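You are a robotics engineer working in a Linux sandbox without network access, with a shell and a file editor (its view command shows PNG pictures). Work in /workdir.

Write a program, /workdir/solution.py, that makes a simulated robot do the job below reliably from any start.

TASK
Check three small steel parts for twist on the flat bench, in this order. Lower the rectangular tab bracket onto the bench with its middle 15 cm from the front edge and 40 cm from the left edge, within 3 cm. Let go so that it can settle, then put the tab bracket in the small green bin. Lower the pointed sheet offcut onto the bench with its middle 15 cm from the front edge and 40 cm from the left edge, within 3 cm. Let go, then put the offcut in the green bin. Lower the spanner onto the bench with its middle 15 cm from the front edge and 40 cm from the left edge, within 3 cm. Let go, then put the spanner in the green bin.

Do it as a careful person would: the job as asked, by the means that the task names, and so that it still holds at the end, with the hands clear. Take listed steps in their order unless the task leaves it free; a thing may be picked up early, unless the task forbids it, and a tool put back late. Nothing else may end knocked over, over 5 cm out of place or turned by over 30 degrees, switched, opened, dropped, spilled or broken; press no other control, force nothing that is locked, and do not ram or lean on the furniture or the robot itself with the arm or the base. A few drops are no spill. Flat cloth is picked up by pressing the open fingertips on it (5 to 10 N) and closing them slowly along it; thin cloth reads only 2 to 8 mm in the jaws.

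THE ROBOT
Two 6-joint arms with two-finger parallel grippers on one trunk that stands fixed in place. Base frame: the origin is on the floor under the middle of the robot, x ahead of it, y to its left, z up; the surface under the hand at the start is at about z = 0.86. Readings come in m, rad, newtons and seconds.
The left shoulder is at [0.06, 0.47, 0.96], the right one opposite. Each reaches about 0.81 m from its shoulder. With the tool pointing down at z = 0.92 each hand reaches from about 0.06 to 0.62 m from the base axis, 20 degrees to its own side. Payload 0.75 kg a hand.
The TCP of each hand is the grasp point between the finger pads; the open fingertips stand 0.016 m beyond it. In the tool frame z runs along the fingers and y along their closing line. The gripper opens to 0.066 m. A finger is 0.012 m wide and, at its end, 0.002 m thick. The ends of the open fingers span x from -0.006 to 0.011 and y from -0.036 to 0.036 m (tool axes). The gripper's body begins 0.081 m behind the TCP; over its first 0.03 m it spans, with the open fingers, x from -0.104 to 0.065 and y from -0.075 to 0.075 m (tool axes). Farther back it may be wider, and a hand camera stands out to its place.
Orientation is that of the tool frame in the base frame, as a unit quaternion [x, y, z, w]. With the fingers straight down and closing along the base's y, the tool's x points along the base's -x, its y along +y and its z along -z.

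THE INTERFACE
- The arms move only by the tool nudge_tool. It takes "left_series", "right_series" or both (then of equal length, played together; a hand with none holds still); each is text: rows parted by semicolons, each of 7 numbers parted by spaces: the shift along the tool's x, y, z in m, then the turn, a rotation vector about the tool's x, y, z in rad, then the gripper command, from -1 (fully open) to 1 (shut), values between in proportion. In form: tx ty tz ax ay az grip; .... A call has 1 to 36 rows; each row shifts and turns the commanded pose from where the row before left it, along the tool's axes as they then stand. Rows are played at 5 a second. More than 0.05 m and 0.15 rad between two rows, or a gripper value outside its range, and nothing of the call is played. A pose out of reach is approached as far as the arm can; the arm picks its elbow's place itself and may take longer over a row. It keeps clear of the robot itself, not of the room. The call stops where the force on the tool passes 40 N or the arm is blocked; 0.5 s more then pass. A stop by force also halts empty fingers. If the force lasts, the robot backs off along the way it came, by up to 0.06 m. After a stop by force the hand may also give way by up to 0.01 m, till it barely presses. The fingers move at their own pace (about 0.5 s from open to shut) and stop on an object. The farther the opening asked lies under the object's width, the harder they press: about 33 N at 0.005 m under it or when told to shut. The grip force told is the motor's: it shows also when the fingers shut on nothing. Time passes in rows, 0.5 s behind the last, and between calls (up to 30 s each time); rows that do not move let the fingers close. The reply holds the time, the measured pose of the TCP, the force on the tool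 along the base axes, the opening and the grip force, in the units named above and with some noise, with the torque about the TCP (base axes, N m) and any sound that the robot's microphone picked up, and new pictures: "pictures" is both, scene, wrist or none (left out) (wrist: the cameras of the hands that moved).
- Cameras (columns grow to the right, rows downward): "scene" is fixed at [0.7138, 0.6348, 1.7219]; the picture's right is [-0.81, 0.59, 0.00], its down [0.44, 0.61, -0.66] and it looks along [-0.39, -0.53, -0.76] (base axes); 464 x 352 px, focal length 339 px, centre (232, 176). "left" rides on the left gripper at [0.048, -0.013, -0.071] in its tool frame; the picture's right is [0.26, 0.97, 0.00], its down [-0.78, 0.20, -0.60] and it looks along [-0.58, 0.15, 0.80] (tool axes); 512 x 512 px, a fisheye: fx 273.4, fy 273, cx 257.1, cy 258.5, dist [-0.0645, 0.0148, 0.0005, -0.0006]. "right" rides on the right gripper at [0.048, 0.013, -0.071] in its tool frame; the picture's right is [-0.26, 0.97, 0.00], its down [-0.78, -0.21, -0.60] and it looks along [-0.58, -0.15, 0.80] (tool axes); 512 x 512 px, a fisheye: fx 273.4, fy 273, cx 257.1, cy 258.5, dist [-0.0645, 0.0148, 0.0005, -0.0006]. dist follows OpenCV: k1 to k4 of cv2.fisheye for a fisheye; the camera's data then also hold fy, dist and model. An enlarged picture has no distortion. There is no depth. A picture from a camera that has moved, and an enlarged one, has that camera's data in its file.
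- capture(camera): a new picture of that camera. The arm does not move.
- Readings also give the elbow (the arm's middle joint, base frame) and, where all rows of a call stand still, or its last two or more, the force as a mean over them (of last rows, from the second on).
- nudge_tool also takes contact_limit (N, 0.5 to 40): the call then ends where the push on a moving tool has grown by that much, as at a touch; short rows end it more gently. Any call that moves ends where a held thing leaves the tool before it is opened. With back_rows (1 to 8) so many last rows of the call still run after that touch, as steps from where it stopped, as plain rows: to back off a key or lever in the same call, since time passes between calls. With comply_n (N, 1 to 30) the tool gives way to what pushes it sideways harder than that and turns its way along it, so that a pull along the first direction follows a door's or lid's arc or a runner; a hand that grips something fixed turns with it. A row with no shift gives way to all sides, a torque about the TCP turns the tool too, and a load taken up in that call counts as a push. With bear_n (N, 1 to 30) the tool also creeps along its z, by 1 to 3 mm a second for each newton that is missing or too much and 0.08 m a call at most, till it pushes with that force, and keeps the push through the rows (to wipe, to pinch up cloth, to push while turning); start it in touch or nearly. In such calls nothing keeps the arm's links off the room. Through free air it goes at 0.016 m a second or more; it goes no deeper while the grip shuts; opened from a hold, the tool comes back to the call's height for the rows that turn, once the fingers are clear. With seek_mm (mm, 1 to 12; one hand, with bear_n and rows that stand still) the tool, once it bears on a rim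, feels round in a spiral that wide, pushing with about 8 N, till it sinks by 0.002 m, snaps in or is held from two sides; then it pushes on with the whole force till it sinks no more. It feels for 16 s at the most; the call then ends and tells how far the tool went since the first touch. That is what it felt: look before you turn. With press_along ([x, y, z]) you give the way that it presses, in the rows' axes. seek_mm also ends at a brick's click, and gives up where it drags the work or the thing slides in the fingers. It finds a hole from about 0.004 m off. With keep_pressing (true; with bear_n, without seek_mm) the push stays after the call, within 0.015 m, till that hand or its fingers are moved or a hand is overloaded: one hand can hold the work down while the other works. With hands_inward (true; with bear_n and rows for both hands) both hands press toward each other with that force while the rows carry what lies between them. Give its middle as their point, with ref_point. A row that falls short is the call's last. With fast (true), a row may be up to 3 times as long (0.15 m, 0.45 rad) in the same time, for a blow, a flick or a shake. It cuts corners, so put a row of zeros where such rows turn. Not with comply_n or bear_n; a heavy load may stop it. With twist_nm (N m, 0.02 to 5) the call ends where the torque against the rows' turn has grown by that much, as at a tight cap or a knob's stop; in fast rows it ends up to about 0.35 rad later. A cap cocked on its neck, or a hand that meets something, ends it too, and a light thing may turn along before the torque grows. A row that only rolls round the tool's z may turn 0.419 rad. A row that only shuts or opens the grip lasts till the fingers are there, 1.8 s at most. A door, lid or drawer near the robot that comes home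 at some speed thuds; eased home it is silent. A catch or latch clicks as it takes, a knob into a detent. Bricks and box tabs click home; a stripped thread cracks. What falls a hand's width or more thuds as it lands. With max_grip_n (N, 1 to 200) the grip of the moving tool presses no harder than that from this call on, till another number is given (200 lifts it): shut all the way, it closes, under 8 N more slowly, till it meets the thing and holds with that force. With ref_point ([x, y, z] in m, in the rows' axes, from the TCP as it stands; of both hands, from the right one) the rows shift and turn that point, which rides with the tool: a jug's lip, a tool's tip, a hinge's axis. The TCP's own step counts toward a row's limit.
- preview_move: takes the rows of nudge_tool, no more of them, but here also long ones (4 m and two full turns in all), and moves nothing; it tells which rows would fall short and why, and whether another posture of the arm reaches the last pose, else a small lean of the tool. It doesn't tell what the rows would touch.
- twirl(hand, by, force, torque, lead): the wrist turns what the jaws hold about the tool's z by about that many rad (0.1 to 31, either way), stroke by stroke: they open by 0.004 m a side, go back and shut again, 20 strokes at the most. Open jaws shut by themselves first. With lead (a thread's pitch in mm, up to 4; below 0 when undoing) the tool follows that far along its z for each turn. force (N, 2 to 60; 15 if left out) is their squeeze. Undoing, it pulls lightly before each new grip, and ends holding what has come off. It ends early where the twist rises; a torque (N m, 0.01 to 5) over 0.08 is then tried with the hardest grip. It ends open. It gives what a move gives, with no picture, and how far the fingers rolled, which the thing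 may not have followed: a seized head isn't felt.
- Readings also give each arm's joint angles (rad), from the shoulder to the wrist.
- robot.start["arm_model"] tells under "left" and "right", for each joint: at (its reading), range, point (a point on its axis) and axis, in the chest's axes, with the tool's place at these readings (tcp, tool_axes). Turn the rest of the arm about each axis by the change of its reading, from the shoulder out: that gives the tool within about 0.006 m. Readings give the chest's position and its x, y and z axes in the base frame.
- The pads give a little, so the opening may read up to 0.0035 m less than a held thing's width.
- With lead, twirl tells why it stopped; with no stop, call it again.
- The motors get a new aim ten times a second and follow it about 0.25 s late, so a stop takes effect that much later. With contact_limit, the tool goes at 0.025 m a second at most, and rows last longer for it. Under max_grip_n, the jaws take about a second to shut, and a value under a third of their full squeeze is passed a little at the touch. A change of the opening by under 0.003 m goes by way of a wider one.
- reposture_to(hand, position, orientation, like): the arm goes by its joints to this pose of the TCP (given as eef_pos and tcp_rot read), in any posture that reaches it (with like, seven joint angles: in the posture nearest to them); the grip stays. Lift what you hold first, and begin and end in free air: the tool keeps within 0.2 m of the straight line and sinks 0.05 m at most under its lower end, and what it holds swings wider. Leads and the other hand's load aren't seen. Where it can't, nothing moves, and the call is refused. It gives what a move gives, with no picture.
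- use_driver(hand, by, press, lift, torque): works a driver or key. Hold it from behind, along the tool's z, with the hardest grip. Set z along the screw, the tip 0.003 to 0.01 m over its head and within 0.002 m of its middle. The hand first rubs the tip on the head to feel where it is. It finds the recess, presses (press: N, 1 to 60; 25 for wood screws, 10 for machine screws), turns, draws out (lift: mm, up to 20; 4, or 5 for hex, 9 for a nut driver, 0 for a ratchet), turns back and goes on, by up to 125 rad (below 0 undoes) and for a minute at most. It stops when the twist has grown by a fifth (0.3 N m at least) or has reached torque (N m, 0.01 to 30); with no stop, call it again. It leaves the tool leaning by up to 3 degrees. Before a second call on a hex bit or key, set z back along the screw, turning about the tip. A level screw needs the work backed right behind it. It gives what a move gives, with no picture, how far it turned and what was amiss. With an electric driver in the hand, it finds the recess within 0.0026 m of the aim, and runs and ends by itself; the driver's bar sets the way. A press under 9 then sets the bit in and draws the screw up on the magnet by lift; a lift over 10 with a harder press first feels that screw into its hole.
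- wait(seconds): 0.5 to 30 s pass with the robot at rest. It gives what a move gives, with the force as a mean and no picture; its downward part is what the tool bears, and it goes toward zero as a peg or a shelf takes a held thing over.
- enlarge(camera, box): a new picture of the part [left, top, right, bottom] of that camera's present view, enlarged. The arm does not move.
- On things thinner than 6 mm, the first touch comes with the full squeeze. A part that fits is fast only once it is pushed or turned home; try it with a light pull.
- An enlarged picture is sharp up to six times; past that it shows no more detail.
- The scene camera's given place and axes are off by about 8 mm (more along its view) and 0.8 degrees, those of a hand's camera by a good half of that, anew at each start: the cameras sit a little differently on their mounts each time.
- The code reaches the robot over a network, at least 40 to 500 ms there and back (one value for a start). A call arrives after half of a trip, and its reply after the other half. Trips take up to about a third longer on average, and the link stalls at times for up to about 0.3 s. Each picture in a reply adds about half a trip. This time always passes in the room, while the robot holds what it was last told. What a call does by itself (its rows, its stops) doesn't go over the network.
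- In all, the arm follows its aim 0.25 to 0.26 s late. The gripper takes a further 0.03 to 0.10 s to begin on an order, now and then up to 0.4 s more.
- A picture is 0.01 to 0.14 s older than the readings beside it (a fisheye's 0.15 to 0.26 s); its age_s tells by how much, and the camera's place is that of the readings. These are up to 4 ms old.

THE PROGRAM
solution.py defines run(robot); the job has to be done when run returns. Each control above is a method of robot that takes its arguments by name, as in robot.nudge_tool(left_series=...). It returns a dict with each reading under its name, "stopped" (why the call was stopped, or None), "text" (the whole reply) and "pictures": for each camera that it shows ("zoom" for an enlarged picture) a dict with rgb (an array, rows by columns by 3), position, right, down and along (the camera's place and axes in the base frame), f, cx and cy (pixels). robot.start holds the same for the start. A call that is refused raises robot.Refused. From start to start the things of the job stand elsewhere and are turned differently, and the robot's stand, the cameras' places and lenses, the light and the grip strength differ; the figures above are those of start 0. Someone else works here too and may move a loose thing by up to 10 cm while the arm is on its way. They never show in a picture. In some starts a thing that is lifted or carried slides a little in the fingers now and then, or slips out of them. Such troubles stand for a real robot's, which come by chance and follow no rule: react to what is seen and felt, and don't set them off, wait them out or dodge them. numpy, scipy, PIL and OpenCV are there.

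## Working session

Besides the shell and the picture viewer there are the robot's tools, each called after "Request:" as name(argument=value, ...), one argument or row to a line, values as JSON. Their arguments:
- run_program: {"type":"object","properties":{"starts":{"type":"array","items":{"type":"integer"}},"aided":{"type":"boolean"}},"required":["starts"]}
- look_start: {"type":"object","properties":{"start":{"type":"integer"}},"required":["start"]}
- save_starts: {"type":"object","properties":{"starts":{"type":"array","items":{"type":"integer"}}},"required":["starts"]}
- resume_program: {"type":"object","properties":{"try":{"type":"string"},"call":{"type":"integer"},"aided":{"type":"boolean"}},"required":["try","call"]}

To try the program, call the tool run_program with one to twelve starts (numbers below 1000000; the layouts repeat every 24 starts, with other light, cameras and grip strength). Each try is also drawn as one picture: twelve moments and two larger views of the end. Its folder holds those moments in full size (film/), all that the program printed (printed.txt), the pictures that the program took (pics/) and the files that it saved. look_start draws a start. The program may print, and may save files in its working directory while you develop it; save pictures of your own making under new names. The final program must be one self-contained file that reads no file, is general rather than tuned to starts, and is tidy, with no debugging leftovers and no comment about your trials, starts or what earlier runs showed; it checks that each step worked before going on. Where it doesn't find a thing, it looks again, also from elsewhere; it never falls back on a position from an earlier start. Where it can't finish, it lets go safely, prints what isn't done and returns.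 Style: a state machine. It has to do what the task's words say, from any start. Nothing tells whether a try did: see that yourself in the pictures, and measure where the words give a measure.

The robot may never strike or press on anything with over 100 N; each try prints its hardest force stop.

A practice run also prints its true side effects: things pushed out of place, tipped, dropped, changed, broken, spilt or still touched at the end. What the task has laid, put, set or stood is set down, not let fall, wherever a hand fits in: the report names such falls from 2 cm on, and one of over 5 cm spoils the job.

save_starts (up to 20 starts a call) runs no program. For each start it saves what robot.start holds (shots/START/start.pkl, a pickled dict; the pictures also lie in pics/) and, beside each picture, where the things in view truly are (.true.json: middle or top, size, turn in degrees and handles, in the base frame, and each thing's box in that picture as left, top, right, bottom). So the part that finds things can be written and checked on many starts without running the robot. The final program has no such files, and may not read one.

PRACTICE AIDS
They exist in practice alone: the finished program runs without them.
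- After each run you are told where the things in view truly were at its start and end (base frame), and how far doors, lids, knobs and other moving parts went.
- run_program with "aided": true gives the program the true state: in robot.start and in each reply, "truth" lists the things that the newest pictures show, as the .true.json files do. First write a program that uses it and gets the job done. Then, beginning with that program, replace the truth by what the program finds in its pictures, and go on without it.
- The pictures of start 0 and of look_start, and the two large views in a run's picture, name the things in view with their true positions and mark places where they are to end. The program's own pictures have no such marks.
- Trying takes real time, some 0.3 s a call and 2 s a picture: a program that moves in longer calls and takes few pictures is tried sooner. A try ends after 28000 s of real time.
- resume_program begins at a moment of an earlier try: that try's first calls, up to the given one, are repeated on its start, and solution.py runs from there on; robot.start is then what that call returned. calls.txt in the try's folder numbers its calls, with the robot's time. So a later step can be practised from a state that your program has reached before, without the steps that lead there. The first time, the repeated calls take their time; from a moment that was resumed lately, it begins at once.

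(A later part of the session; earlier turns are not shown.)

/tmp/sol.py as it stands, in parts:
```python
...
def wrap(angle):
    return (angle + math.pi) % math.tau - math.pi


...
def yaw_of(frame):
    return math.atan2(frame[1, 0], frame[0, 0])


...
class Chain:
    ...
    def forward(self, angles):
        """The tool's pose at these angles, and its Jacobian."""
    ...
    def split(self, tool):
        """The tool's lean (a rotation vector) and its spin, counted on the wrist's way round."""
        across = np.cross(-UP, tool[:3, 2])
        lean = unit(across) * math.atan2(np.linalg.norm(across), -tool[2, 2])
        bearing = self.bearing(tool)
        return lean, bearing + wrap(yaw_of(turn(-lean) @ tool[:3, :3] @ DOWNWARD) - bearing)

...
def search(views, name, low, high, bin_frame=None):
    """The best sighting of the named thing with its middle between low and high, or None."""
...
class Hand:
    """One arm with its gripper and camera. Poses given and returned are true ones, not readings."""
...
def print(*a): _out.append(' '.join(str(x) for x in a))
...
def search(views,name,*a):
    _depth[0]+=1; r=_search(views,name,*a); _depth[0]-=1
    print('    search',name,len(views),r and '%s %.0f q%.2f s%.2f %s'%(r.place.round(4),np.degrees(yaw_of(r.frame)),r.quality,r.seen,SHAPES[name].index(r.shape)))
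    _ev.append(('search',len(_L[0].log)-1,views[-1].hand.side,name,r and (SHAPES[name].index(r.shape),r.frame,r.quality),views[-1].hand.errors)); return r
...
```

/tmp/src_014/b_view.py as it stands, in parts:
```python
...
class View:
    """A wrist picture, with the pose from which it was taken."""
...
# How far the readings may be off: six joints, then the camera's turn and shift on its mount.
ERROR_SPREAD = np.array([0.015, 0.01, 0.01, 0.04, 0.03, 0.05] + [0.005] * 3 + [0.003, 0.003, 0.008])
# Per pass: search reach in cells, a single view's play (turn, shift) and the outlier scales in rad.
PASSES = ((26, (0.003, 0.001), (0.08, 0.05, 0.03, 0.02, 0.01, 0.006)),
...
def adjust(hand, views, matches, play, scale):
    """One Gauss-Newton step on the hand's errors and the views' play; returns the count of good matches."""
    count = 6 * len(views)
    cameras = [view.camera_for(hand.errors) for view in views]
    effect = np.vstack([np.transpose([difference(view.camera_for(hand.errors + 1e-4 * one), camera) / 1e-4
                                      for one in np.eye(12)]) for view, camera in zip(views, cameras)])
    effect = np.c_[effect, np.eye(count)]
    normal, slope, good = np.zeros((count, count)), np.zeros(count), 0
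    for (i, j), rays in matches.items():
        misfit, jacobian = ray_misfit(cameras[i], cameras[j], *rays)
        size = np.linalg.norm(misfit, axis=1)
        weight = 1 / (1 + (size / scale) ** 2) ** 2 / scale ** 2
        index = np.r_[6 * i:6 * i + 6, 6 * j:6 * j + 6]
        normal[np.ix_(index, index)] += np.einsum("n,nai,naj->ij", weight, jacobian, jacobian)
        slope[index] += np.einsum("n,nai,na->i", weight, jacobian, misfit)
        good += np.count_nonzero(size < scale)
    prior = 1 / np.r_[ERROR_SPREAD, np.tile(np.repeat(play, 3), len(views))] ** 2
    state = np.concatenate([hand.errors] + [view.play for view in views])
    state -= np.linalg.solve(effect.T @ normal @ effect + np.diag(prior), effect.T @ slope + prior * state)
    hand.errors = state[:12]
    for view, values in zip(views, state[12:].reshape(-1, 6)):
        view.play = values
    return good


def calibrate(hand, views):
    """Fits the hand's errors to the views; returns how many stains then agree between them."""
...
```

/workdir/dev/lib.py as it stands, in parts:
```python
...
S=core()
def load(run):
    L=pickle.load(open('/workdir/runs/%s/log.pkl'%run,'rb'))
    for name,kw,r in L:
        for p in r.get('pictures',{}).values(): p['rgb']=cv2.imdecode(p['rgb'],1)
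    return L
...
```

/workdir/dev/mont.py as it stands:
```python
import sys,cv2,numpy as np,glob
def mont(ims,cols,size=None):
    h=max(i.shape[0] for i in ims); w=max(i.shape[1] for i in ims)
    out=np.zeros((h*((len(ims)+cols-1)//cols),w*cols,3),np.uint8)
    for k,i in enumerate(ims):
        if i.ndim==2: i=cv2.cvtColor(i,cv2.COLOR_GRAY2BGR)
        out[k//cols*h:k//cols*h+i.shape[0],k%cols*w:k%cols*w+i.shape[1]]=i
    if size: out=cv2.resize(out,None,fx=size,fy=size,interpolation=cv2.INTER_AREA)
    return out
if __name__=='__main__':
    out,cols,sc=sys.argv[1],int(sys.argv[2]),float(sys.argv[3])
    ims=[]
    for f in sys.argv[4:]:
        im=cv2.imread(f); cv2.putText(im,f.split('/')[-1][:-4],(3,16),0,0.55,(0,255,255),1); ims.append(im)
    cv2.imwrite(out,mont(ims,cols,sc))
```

```bash
cd /workdir/runs && for r in 26 27 29 31 32 33 35 36; do grep INJECT 016_start$r/trace.txt | tr -s ' ' | tr '\n' ' '; echo; done; grep -A62 "INJECT ('bracket'" 016_start31/trace.txt | grep -v -E 'lower|recover|lost|slipped|cut short' | cut -c1-130; for r in 26 32 35; do echo == $r; grep -A16 "INJECT ('[so].*'bin'" 016_start$r/trace.txt | grep -E 'INJ|plan|search|in the bin' | cut -c1-130; done
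```

```text
 INJECT ('bracket', 'check') 0.55 [ 0.333 -0.067 0.045]  INJECT ('offcut', 'bin') 0.99 [-0.002 -0.019 0.089]  INJECT ('spanner', 'bin') 0.97 [ 0.006 -0.011 0.111] 
 INJECT ('bracket', 'bin') 0.36 [-0.045 0.177 0.096]  INJECT ('offcut', 'bin') 0.57 [-0.017 0.114 0.092]  INJECT ('spanner', 'check') 0.14 [-0.149 0.438 0.044] 
 INJECT ('bracket', 'bin') 0.96 [-0.006 -0.014 0.093]  INJECT ('offcut', 'bin') 0.58 [ 0.076 -0.035 0.089]  INJECT ('spanner', 'check') 0.55 [0.372 0.005 0.039] 
 INJECT ('bracket', 'bin') 0.51 [ 0.148 -0.037 0.092]  INJECT ('spanner', 'check') 0.14 [ 0.465 -0.034 0.042] 
 INJECT ('bracket', 'check') 0.29 [-0.307 0.112 0.045]  INJECT ('offcut', 'bin') 0.81 [-0.039 0.04 0.09 ]  INJECT ('spanner', 'bin') 0.83 [-0.035 0.018 0.1 ] 
 INJECT ('bracket', 'bin') 0.80 [-0.017 -0.06 0.09 ]  INJECT ('offcut', 'bin') 0.67 [-0.048 -0.069 0.086]  INJECT ('spanner', 'check') 0.14 [-0.159 -0.5 0.034] 
 INJECT ('bracket', 'bin') 0.83 [ 0.053 -0.041 0.092]  INJECT ('offcut', 'check') 0.79 [ 0.221 -0.11 0.038]  INJECT ('spanner', 'bin') 0.94 [ 0.012 -0.005 0.085] 
 INJECT ('bracket', 'check') 0.10 [-0.235 0.229 0.042]  INJECT ('offcut', 'bin') 0.59 [-0.012 0.085 0.086]  INJECT ('spanner', 'bin') 0.36 [-0.065 0.142 0.1 ] 
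    INJECT ('bracket', 'bin') 0.51 [ 0.148 -0.037  0.092]
    in hand q0.06 s0.60 0.0 24.9 [ 0.  0.  0. -0. -0.  0.] h 97
[53] find bracket l
[53] look_around bracket l
    search bracket 1 [0.4119 0.0677] -168 q0.81 s1.00 0
[54] choose bracket l
    cal 357 [ 0.  -0.2 -0.2 10.  -2.2 -2.   0.1 -0.1 -0.  -2.6 -1.6 -5.5]
    search bin 6 [ 0.3817 -0.0574] 94 q0.97 s1.00 0
    search bracket 6 [0.3949 0.102 ] -164 q0.87 s1.00 0
    plan right bin cost 0.69 grip (0.0335, 0, 0.012) lean 18 open 0.025 goal [ 0.358 -0.09 ] -89 cpu 9.5
[61] choose bracket r
    plan left bin cost 0.34 grip (0.0335, 0, 0.012) lean 7 open 0.025 goal [ 0.396 -0.043] 94 cpu 0.8
[62] approach bracket l
    search bracket 1 None
[63] look_around bracket l
    search bracket 1 [0.4118 0.0675] -169 q0.83 s1.00 0
[64] choose bracket l
    plan left bin cost 1.57 grip (0.0335, 0, 0.012) lean 18 open 0.025 goal [ 0.38  -0.056] 139 cpu 0.8
[64] approach bracket l
    search bracket 1 [0.4125 0.0672] -168 q0.85 s1.00 0
[65] grasp bracket l
    fit bracket q0.79 s1.00 [-0.  -0.   0.1 -0.3  0.2  0. ]
    fit bracket q0.62 s0.60 [ 0.  -0.  -0.2  0.2  0.9  0. ]
    touch True 3 calls [-0.4 -0.3  0.2  1.5 -0.2 -5.3] tip 7.1 F [-1.3, 2.1, 16.1]
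    fit bracket q0.36 s0.80 [ 0.   0.  -7.2 -2.  -2.5  0. ]
    search bracket 1 None
[74] try_again bracket l
[76] choose bracket l
    plan left bin cost 1.74 grip (0.0335, 0, 0.012) lean 26 open 0.025 goal [ 0.41  -0.017] -86 cpu 0.9
[76] approach bracket l
    search bracket 1 None
[77] look_around bracket l
    search bracket 1 [0.41   0.0646] 177 q0.80 s1.00 0
[78] choose bracket l
    plan left bin cost 1.50 grip (0.0335, 0, 0.012) lean 0 open 0.018 goal [ 0.396 -0.043] 94 cpu 0.9
[78] approach bracket l
    search bracket 1 [0.4112 0.0636] 177 q0.87 s1.00 0
[79] grasp bracket l
    fit bracket q0.87 s1.00 [ 0.  -0.   0.2  0.3  0.3  0. ]
    fit bracket q0.77 s0.80 [ 0.   0.  -0.2  0.4  0.1 -0. ]
    touch True 4 calls [-0.2 -0.1  0.   0.1  0.2 -8. ] tip 4.0 F [1.0, -2.7, 7.8]
    fit bracket q0.65 s0.60 [ 0.   0.   1.6 -0.9 -0.1  0. ]
[90] lift bracket l
    in hand q0.97 s0.60 0.0013 31.2 [0. 0. 0. 0. 0. 0.] h 88
[92] carry_over bracket l
    in hand q1.00 s0.60 0.0013 31.1 [0. 0. 0. 0. 0. 0.] h 99
[93] aim_at_bin bracket l
    fit bin q0.13 s0.75 [ 0.  -0.   2.2  0.   1.6 -0. ]
    search bin 1 [ 0.3884 -0.0895] -90 q1.00 s0.75 0
[93] plan_anew bracket l
[93] put_back bracket l
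[93] lift bracket l
    in hand q1.00 s0.60 0.0013 31.1 [0. 0. 0. 0. 0. 0.] h 99
[93] carry_over bracket l
    in hand q0.97 s0.60 0.0013 30.9 [0. 0. 0. 0. 0. 0.] h 85
    search offcut 1 [0.4218 0.0629] -87 q1.00 s0.67 0
    search spanner 1 None
== 26
    INJECT ('offcut', 'bin') 0.99 [-0.002 -0.019  0.089]
    search offcut 1 None
    search offcut 2 [ 0.4613 -0.0347] -80 q0.97 s0.67 0
    search bin 6 [ 0.4335 -0.0512] 99 q0.99 s1.00 0
    search offcut 6 [ 0.4547 -0.0512] -82 q0.94 s1.00 0
    plan right bin cost 0.59 grip (-0.037, -0.0105, 0.007) lean 18 open 0.024 goal [ 0.456 -0.028] -79 cpu 7.5
    plan right bin cost 0.46 grip (-0.037, -0.0105, 0.007) lean 13 open 0.024 goal [ 0.466 -0.044] -81 cpu 0.2
    INJECT ('spanner', 'bin') 0.97 [ 0.006 -0.011  0.111]
    search spanner 1 None
    search spanner 2 [ 0.4446 -0.0345] 133 q0.67 s1.00 0
    plan left bin cost 1.35 grip (0.004, 0, 0.003) lean 18 open 0.024 goal [ 0.436 -0.051] 130 cpu 0.1
    search spanner 1 None
    search spanner 1 None
    search spanner 2 [ 0.4446 -0.0344] 133 q0.62 s1.00 0
== 32
    INJECT ('offcut', 'bin') 0.81 [-0.039  0.04   0.09 ]
    search offcut 1 None
    search offcut 2 [0.4427 0.0057] -95 q0.95 s1.00 0
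    plan left bin cost 3.98 grip (-0.037, -0.0105, 0.007) lean 7 open 0.012 goal [ 0.441 -0.028] -83 cpu 0.8
the offcut is in the bin
    plan left check cost 0.01 grip (0.004, 0, 0.003) lean 0 open 0.036 goal [0.487 0.201] -91 cpu 0.2
    search spanner 1 [0.3997 0.2676] -91 q0.77 s1.00 0
    INJECT ('spanner', 'bin') 0.83 [-0.035  0.018  0.1  ]
    search spanner 1 None
    search spanner 2 None
    search spanner 3 None
    search spanner 7 None
    search spanner 6 None
not done: the spanner is not in the bin
== 35
    INJECT ('spanner', 'bin') 0.94 [ 0.012 -0.005  0.085]
    search spanner 1 None
    search spanner 2 None
    search spanner 3 [ 0.2874 -0.0286] -113 q0.68 s0.83 0
    plan right bin cost 1.33 grip (-0.011, 0, 0.003) lean 0 open 0.020 goal [ 0.288 -0.029] -113 cpu 0.2
    search spanner 1 [ 0.2975 -0.0492] -114 q0.62 s0.67 0
    plan right bin cost 2.46 grip (-0.011, 0, 0.003) lean 13 open 0.036 goal [ 0.288 -0.029] -113 cpu 0.7
```

```bash
cd /workdir/dev && cat > off.py <<'E'
from lib import *
rows=[]
for run in sorted(glob.glob('/workdir/runs/01[3456]_*')):
    L=pickle.load(open(run+'/log.pkl','rb')); ev=pickle.load(open(run+'/ev.pkl','rb'))
    class R: start=L[0][2]
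    for side in ('left','right'):
        e=[x for x in ev if x[0]=='search' and x[2]==side and x[3]=='bin' and x[4]]
        if not e: continue
        e=e[0]; k=e[1]; t=[t for j in range(k+1) for t in L[j][2].get('truth') or [] if t['name'].endswith('bin')][-1]
        d=e[4][1][:2,3]-t['centre'][:2]; h=S.Hand(R,side); h.reply=L[k-2][2]; a=h.tool; h.errors=e[5]; b=h.tool
        rows.append((os.path.basename(run),side[0],e[5][:6]*57.3,d*1e3,(b[:3,3]-a[:3,3])*1e3))
for r in [r for r in rows if r[1]=='r']+sorted([r for r in rows if r[1]=='l'],key=lambda r:-np.linalg.norm(r[3]))[:9]: print(r[0],r[1],r[2].round(1),'off',r[3].round(),'tcp shift',r[4].round())
for s in 'lr':
    D=np.array([r[3] for r in rows if r[1]==s]); T=np.array([r[4][:2] for r in rows if r[1]==s]); print(s,len(D),'rms off',np.sqrt((D**2).mean(0)),'rms after',np.sqrt(((D-T)**2).mean(0)),'mean',D.mean(0),(D-T).mean(0))
E
python off.py
```

```text
013_start0 r [ 0.  -0.4 -0.4 -2.8  0.7 -1.5] off [  5. -11.] tcp shift [ 7. -7.  5.]
014_start0 r [ 0.  -0.3 -0.2 -2.8  0.3 -1.7] off [  5. -10.] tcp shift [ 7. -6.  3.]
014_start17 r [ 0.  -0.4 -0.2  0.9 -0.8  5.2] off [2. 2.] tcp shift [-1.  4.  5.]
014_start9 r [-0.  -0.1 -0.1  0.4 -1.5 -2. ] off [5. 3.] tcp shift [2. 5. 3.]
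015_start23 r [ 0.  -0.4 -0.2  1.8  1.6 -1. ] off [-8.  6.] tcp shift [-8. -1.  4.]
015_start4 r [-0.   0.3  0.2  0.6 -0.4 -1.8] off [-2.  3.] tcp shift [-1.  2. -3.]
015_start41 r [ 0.  -0.4 -0.1  0.9 -0.8  5.4] off [2. 2.] tcp shift [-1.  4.  5.]
016_start26 r [ 0.  -0.2 -0.3 -2.3 -1.1  0.3] off [12. -7.] tcp shift [ 9. -1.  5.]
016_start29 r [-0.   0.   0.1  1.1 -0.3 -0.4] off [-3.  3.] tcp shift [-3.  3. -0.]
016_start31 r [ 0.  -0.2 -0.2 10.  -2.2 -2. ] off [-14.  28.] tcp shift [-23.  26.   8.]
016_start33 r [ 0.  -0.4 -0.3  0.2 -1.2 -1.9] off [ 5. -1.] tcp shift [2. 4. 6.]
016_start35 r [ 0.   0.3  0.1 -2.3 -1.1 -0.1] off [ 8. -4.] tcp shift [ 8. -2. -2.]
013_start2 l [ 0.  -0.1 -0.2 -4.2 -1.6 -2. ] off [21. 10.] tcp shift [13.  9.  2.]
016_start26 l [ 0.  -0.2 -0.2 -4.1 -1.4 -2.3] off [19. 10.] tcp shift [12.  9.  3.]
014_start13 l [ 0.   0.2  0.1  3.3  1.6 -2.7] off [-19.  -9.] tcp shift [-11.  -6.  -2.]
013_start12 l [-0.   0.5 -0.  -4.1 -2.   2.1] off [16. 11.] tcp shift [14.  8. -3.]
016_start36 l [ 0.   0.4 -0.1 -4.2 -2.   2.1] off [16. 11.] tcp shift [14.  8. -1.]
014_start4 l [ 0.  -0.  -0.2 -2.4 -1.4  3.9] off [13.  6.] tcp shift [9. 4. 2.]
015_start20 l [ 0.   0.5  0.2 -4.2  1.9  0.4] off [ 5. 13.] tcp shift [ 2. 16. -3.]
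013_start4 l [-0.   0.2 -0.1 -2.4 -1.7  3.9] off [12.  5.] tcp shift [10.  4. -0.]
015_start22 l [ 0.   0.5  0.2 -3.7  0.   0.3] off [9. 9.] tcp shift [ 7. 11. -4.]
l 38 rms off [8.5889 6.4291] rms after [3.1093 2.7526] mean [ 1.4681 -0.5098] [-0.2781  0.2537]
r 12 rms off [7.028  9.6501] rms after [3.1452 3.542 ] mean [1.4043 1.0906] [ 1.5086 -1.4603]
```

```bash
cd /workdir && python - <<'E'
def sub(f,a,b,n=1):
    s=open(f).read(); assert s.count(a)>=1,(f,a); open(f,'w').write(s.replace(a,b,n))
f='src/b_view.py'
sub(f,'''ERROR_SPREAD = np.array([0.015, 0.01, 0.01, 0.04, 0.03, 0.05] + [0.005] * 3 + [0.003, 0.003, 0.008])
''','''ERROR_SPREAD = np.array([0.05, 0.012, 0.012, 0.06, 0.03, 0.05] + [0.005] * 3 + [0.003, 0.003, 0.008])
TCP_SPREAD = 0.004     # how far all of the joints' errors together may shift the TCP
''')
sub(f,'''    prior = 1 / np.r_[ERROR_SPREAD, np.tile(np.repeat(play, 3), len(views))] ** 2
''','''    prior = np.diag(1 / np.r_[ERROR_SPREAD, np.tile(np.repeat(play, 3), len(views))] ** 2)
    shifts = np.vstack([hand.chain.forward(view.angles)[1][3:] for view in views]) / TCP_SPREAD
    prior[:6, :6] += shifts.T @ shifts / len(views)
''')
sub(f,"effect.T @ normal @ effect + np.diag(prior), effect.T @ slope + prior * state)","effect.T @ normal @ effect + prior, effect.T @ slope + prior @ state)")
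E
cd dev && cat > recal.py <<'E'
from lib import *
import multiprocessing as mp
cv2.setNumThreads(1)
def one(a):
    run,side,k,old,oldf=a; L=load(run)
    class R: start=L[0][2]
    h=S.Hand(R,side); n=7 if side=='left' else 6
    V=[S.View(h,r) for _,_,r in L[1:k+1] if side in r.get('pictures',{})][-n:]
    g=S.calibrate(h,V); t=[t for j in range(k+1) for t in L[j][2].get('truth') or [] if t['name'].endswith('bin')][-1]; c=np.array(t['centre'][:2])
    s=S.search(V,'bin',c-.06,c+.06)
    return run,side[0],g,h.errors,old,(s.place-c)*1e3,(oldf[:2,3]-c)*1e3,np.degrees(S.wrap(2*(S.yaw_of(s.frame)-np.radians(t['yaw'])))/2),(s.frame[2,3]-.86)*1e3
if __name__=='__main__':
    A=[];seen=set()
    for run in sorted(glob.glob('/workdir/runs/01[456]_*')):
        ev=pickle.load(open(run+'/ev.pkl','rb'))
        for side in ('left','right'):
            e=[x for x in ev if x[0]=='search' and x[2]==side and x[3]=='bin' and x[4]]; key=(int(run.split('start')[1])%24,side)
            if e and key not in seen: seen.add(key); A.append((os.path.basename(run),side,e[0][1],e[0][5],e[0][4][1]))
    with mp.Pool(2) as p: R=p.map(one,A)
    for r in sorted(R,key=lambda r:-np.linalg.norm(r[6]))[:5]+sorted(R,key=lambda r:-np.linalg.norm(r[5]))[:4]: print(*r[:3],(r[3]*np.r_[[57.3]*9,[1e3]*3]).round(1),'new',r[5].round(),'old',r[6].round(),'yaw %.1f z %.1f'%r[7:])
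    print(len(R),'rms new',np.sqrt(np.mean([r[5]**2 for r in R],0)),'old',np.sqrt(np.mean([r[6]**2 for r in R],0)),'min good',min(r[2] for r in R))
    print('sd',(np.sqrt(np.mean([r[3]**2 for r in R],0))*np.r_[[57.3]*9,[1e3]*3]).round(1),'mean',(np.mean([r[3] for r in R],0)*np.r_[[57.3]*9,[1e3]*3]).round(1))
E
export OMP_NUM_THREADS=1 OPENBLAS_NUM_THREADS=1; time python recal.py
```

```text
016_start31 r 401 [-3.8 -0.4  0.2 10.  -2.2 -1.8  0.  -0.1 -0.  -2.5 -1.2 -6.3] new [10.  4.] old [-14.  28.] yaw -0.5 z 0.6
016_start26 l 341 [ 1.9 -0.3  0.1 -4.2 -1.4 -2.2 -0.3  0.   0.   2.8  1.1 -1.7] new [ 1. -1.] old [19. 10.] yaw -0.1 z 1.1
014_start13 l 514 [-1.5  0.4 -0.2  3.2  1.7 -2.7 -0.1  0.1  0.1 -2.4  0.6  2.2] new [-5. -2.] old [-19.  -9.] yaw -0.4 z -0.2
016_start36 l 1182 [ 1.9  0.2  0.  -4.1 -1.8  2.2 -0.3 -0.2 -0.1 -1.9 -1.   3.8] new [-1.  0.] old [16. 11.] yaw -1.0 z 0.1
014_start4 l 515 [ 1.1 -0.2  0.  -2.3 -1.5  4.  -0.1 -0.2 -0.2  2.8  3.   6.6] new [ 3. -0.] old [13.  6.] yaw -0.5 z -0.1
015_start20 l 1101 [ 1.9  0.6 -0.3 -4.2  2.   0.3 -0.   0.   0.1 -2.9 -1.9 -6.4] new [-12.  -0.] old [ 5. 13.] yaw -1.4 z 1.5
015_start16 l 912 [-0.9 -0.3  0.2  1.9 -2.2 -1.9 -0.2 -0.   0.  -2.6  1.9 12.2] new [12.  1.] old [ 4. -6.] yaw 0.7 z 0.4
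016_start29 l 667 [-0.7 -0.2  0.4  1.6 -3.3  1.  -0.3 -0.  -0.   3.4 -1.7 12.4] new [11.  0.] old [ 6. -6.] yaw -0.3 z -1.2
016_start31 r 401 [-3.8 -0.4  0.2 10.  -2.2 -1.8  0.  -0.1 -0.  -2.5 -1.2 -6.3] new [10.  4.] old [-14.  28.] yaw -0.5 z 0.6
33 rms new [5.7729 1.4885] old [7.9821 7.8425] min good 271
sd [1.2 0.3 0.2 2.8 1.4 2.2 0.2 0.2 0.1 2.4 2.1 5.7] mean [-0.1  0.   0.   0.2 -0.4 -0.3 -0.1 -0.  -0.  -0.  -0.3  0. ]
real	2m31.829s
user	4m32.553s
sys	0m9.949s
```

```bash
cd /workdir/runs && grep -A400 "INJECT ('offcut'" 016_start26/trace.txt | grep -v -E 'recover|lost|slipped|cut short' | awk '/choose spanner/{if(!f){f=1}} /INJECT .*spanner/{f=0;g=1} {if(!f||g)print}' | sed -n '11,95p' | cut -c1-125
```

```text
    plan right bin cost 0.59 grip (-0.037, -0.0105, 0.007) lean 18 open 0.024 goal [ 0.456 -0.028] -79 cpu 7.5
[172] choose offcut r
    plan right bin cost 0.46 grip (-0.037, -0.0105, 0.007) lean 13 open 0.024 goal [ 0.466 -0.044] -81 cpu 0.2
[172] approach offcut r
    search offcut 1 None
[173] look_around offcut r
    search offcut 1 [ 0.4546 -0.0528] -82 q0.93 s1.00 0
[175] grasp offcut r
    fit offcut q0.40 s0.67 [ 0.   0.   0.1  1.4  0.2 -0. ]
    search offcut 1 None
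    lower None 3 calls [-0.3  0.3 -0.  -1.7 -1.1 -5.5] F [3.4, 5.6, 6.3]
    fit offcut q0.40 s0.33 [-0.  -0.  -1.   1.3 -0.3  0. ]
    search offcut 1 None
    touch True 2 calls [ 0.1 -0.1  0.   0.3  0.  -0.2] tip 13.2 F [3.7, 7.6, 8.3]
    fit offcut q0.00 s0.33 [ 0.  -0.  -0.8  1.5  0.5  0. ]
    search offcut 1 None
[184] lift offcut r
    in hand q0.94 s0.33 0.0012 33.4 [ 0.  0.  0. -0.  0.  0.] h 93
[186] carry_over offcut r
    in hand q1.00 s0.67 0.0012 32.7 [-0.1  1.4  0.2 -0.7  0.7  0.7] h 94
[187] aim_at_bin offcut r
    fit bin q0.97 s0.50 [ 0.1 -0.  -0.   0.2  0.4  1.5]
    lower None 6 calls [ 3.7 -3.1  0.8 -2.1 -1.  -0.1] F [13.9, 18.3, 4.5]
[193] set_down offcut r
    lower None 5 calls [ 0.7 -0.5  0.1  0.1 -1.   0.6] F [-3.1, -3.8, 3.5]
    touch True 3 calls [ 0.2 -0.4  0.3  0.8  1.6 -8.4] tip 13.6 F [-1.9, -3.2, 6.9]
    in hand q0.50 s0.67 0.0015 32.8 [-0.1  1.4  0.2 -0.7  0.7  0.7] h 14
[206] verify offcut r
    search offcut 1 None
[206] look_around offcut r
    search offcut 1 [ 0.4695 -0.0429] -81 q0.94 s1.00 0
the offcut is in the bin
    INJECT ('spanner', 'bin') 0.97 [ 0.006 -0.011  0.111]
    in hand q0.32 s0.33 0.0 26.1 [ 0.  -0.7  0.2  2.9  0.1  1.2] h 115
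[253] find spanner l
[253] look_around spanner l
    search spanner 1 None
    search spanner 2 [ 0.4446 -0.0345] 133 q0.67 s1.00 0
[255] choose spanner l
    plan left bin cost 1.35 grip (0.004, 0, 0.003) lean 18 open 0.024 goal [ 0.436 -0.051] 130 cpu 0.1
[255] approach spanner l
    search spanner 1 None
[256] look_around spanner l
    search spanner 1 None
    search spanner 2 [ 0.4446 -0.0344] 133 q0.62 s1.00 0
[259] grasp spanner l
    fit spanner q0.69 s1.00 [-0.   0.  -0.2  0.4 -0.2 -0. ]
    lower None 3 calls [-0.  -0.   0.1  0.2 -0.6  0.8] F [-12.5, 17.4, 0.6]
    fit spanner q0.60 s1.00 [-0.  -0.  -0.   0.3  0.2  0. ]
    touch True 3 calls [-0.8 -0.7 -0.1  1.8 -2.8 -7.5] tip 11.8 F [4.3, -5.3, 7.9]
    fit spanner q0.61 s1.00 [ 0.  -0.   0.   0.6 -0.6  0. ]
[268] try_again spanner l
[270] choose spanner l
    plan left bin cost 2.04 grip (0.004, 0, 0.003) lean 18 open 0.024 goal [ 0.436 -0.051] 130 cpu 0.3
the spanner is in the bin
```

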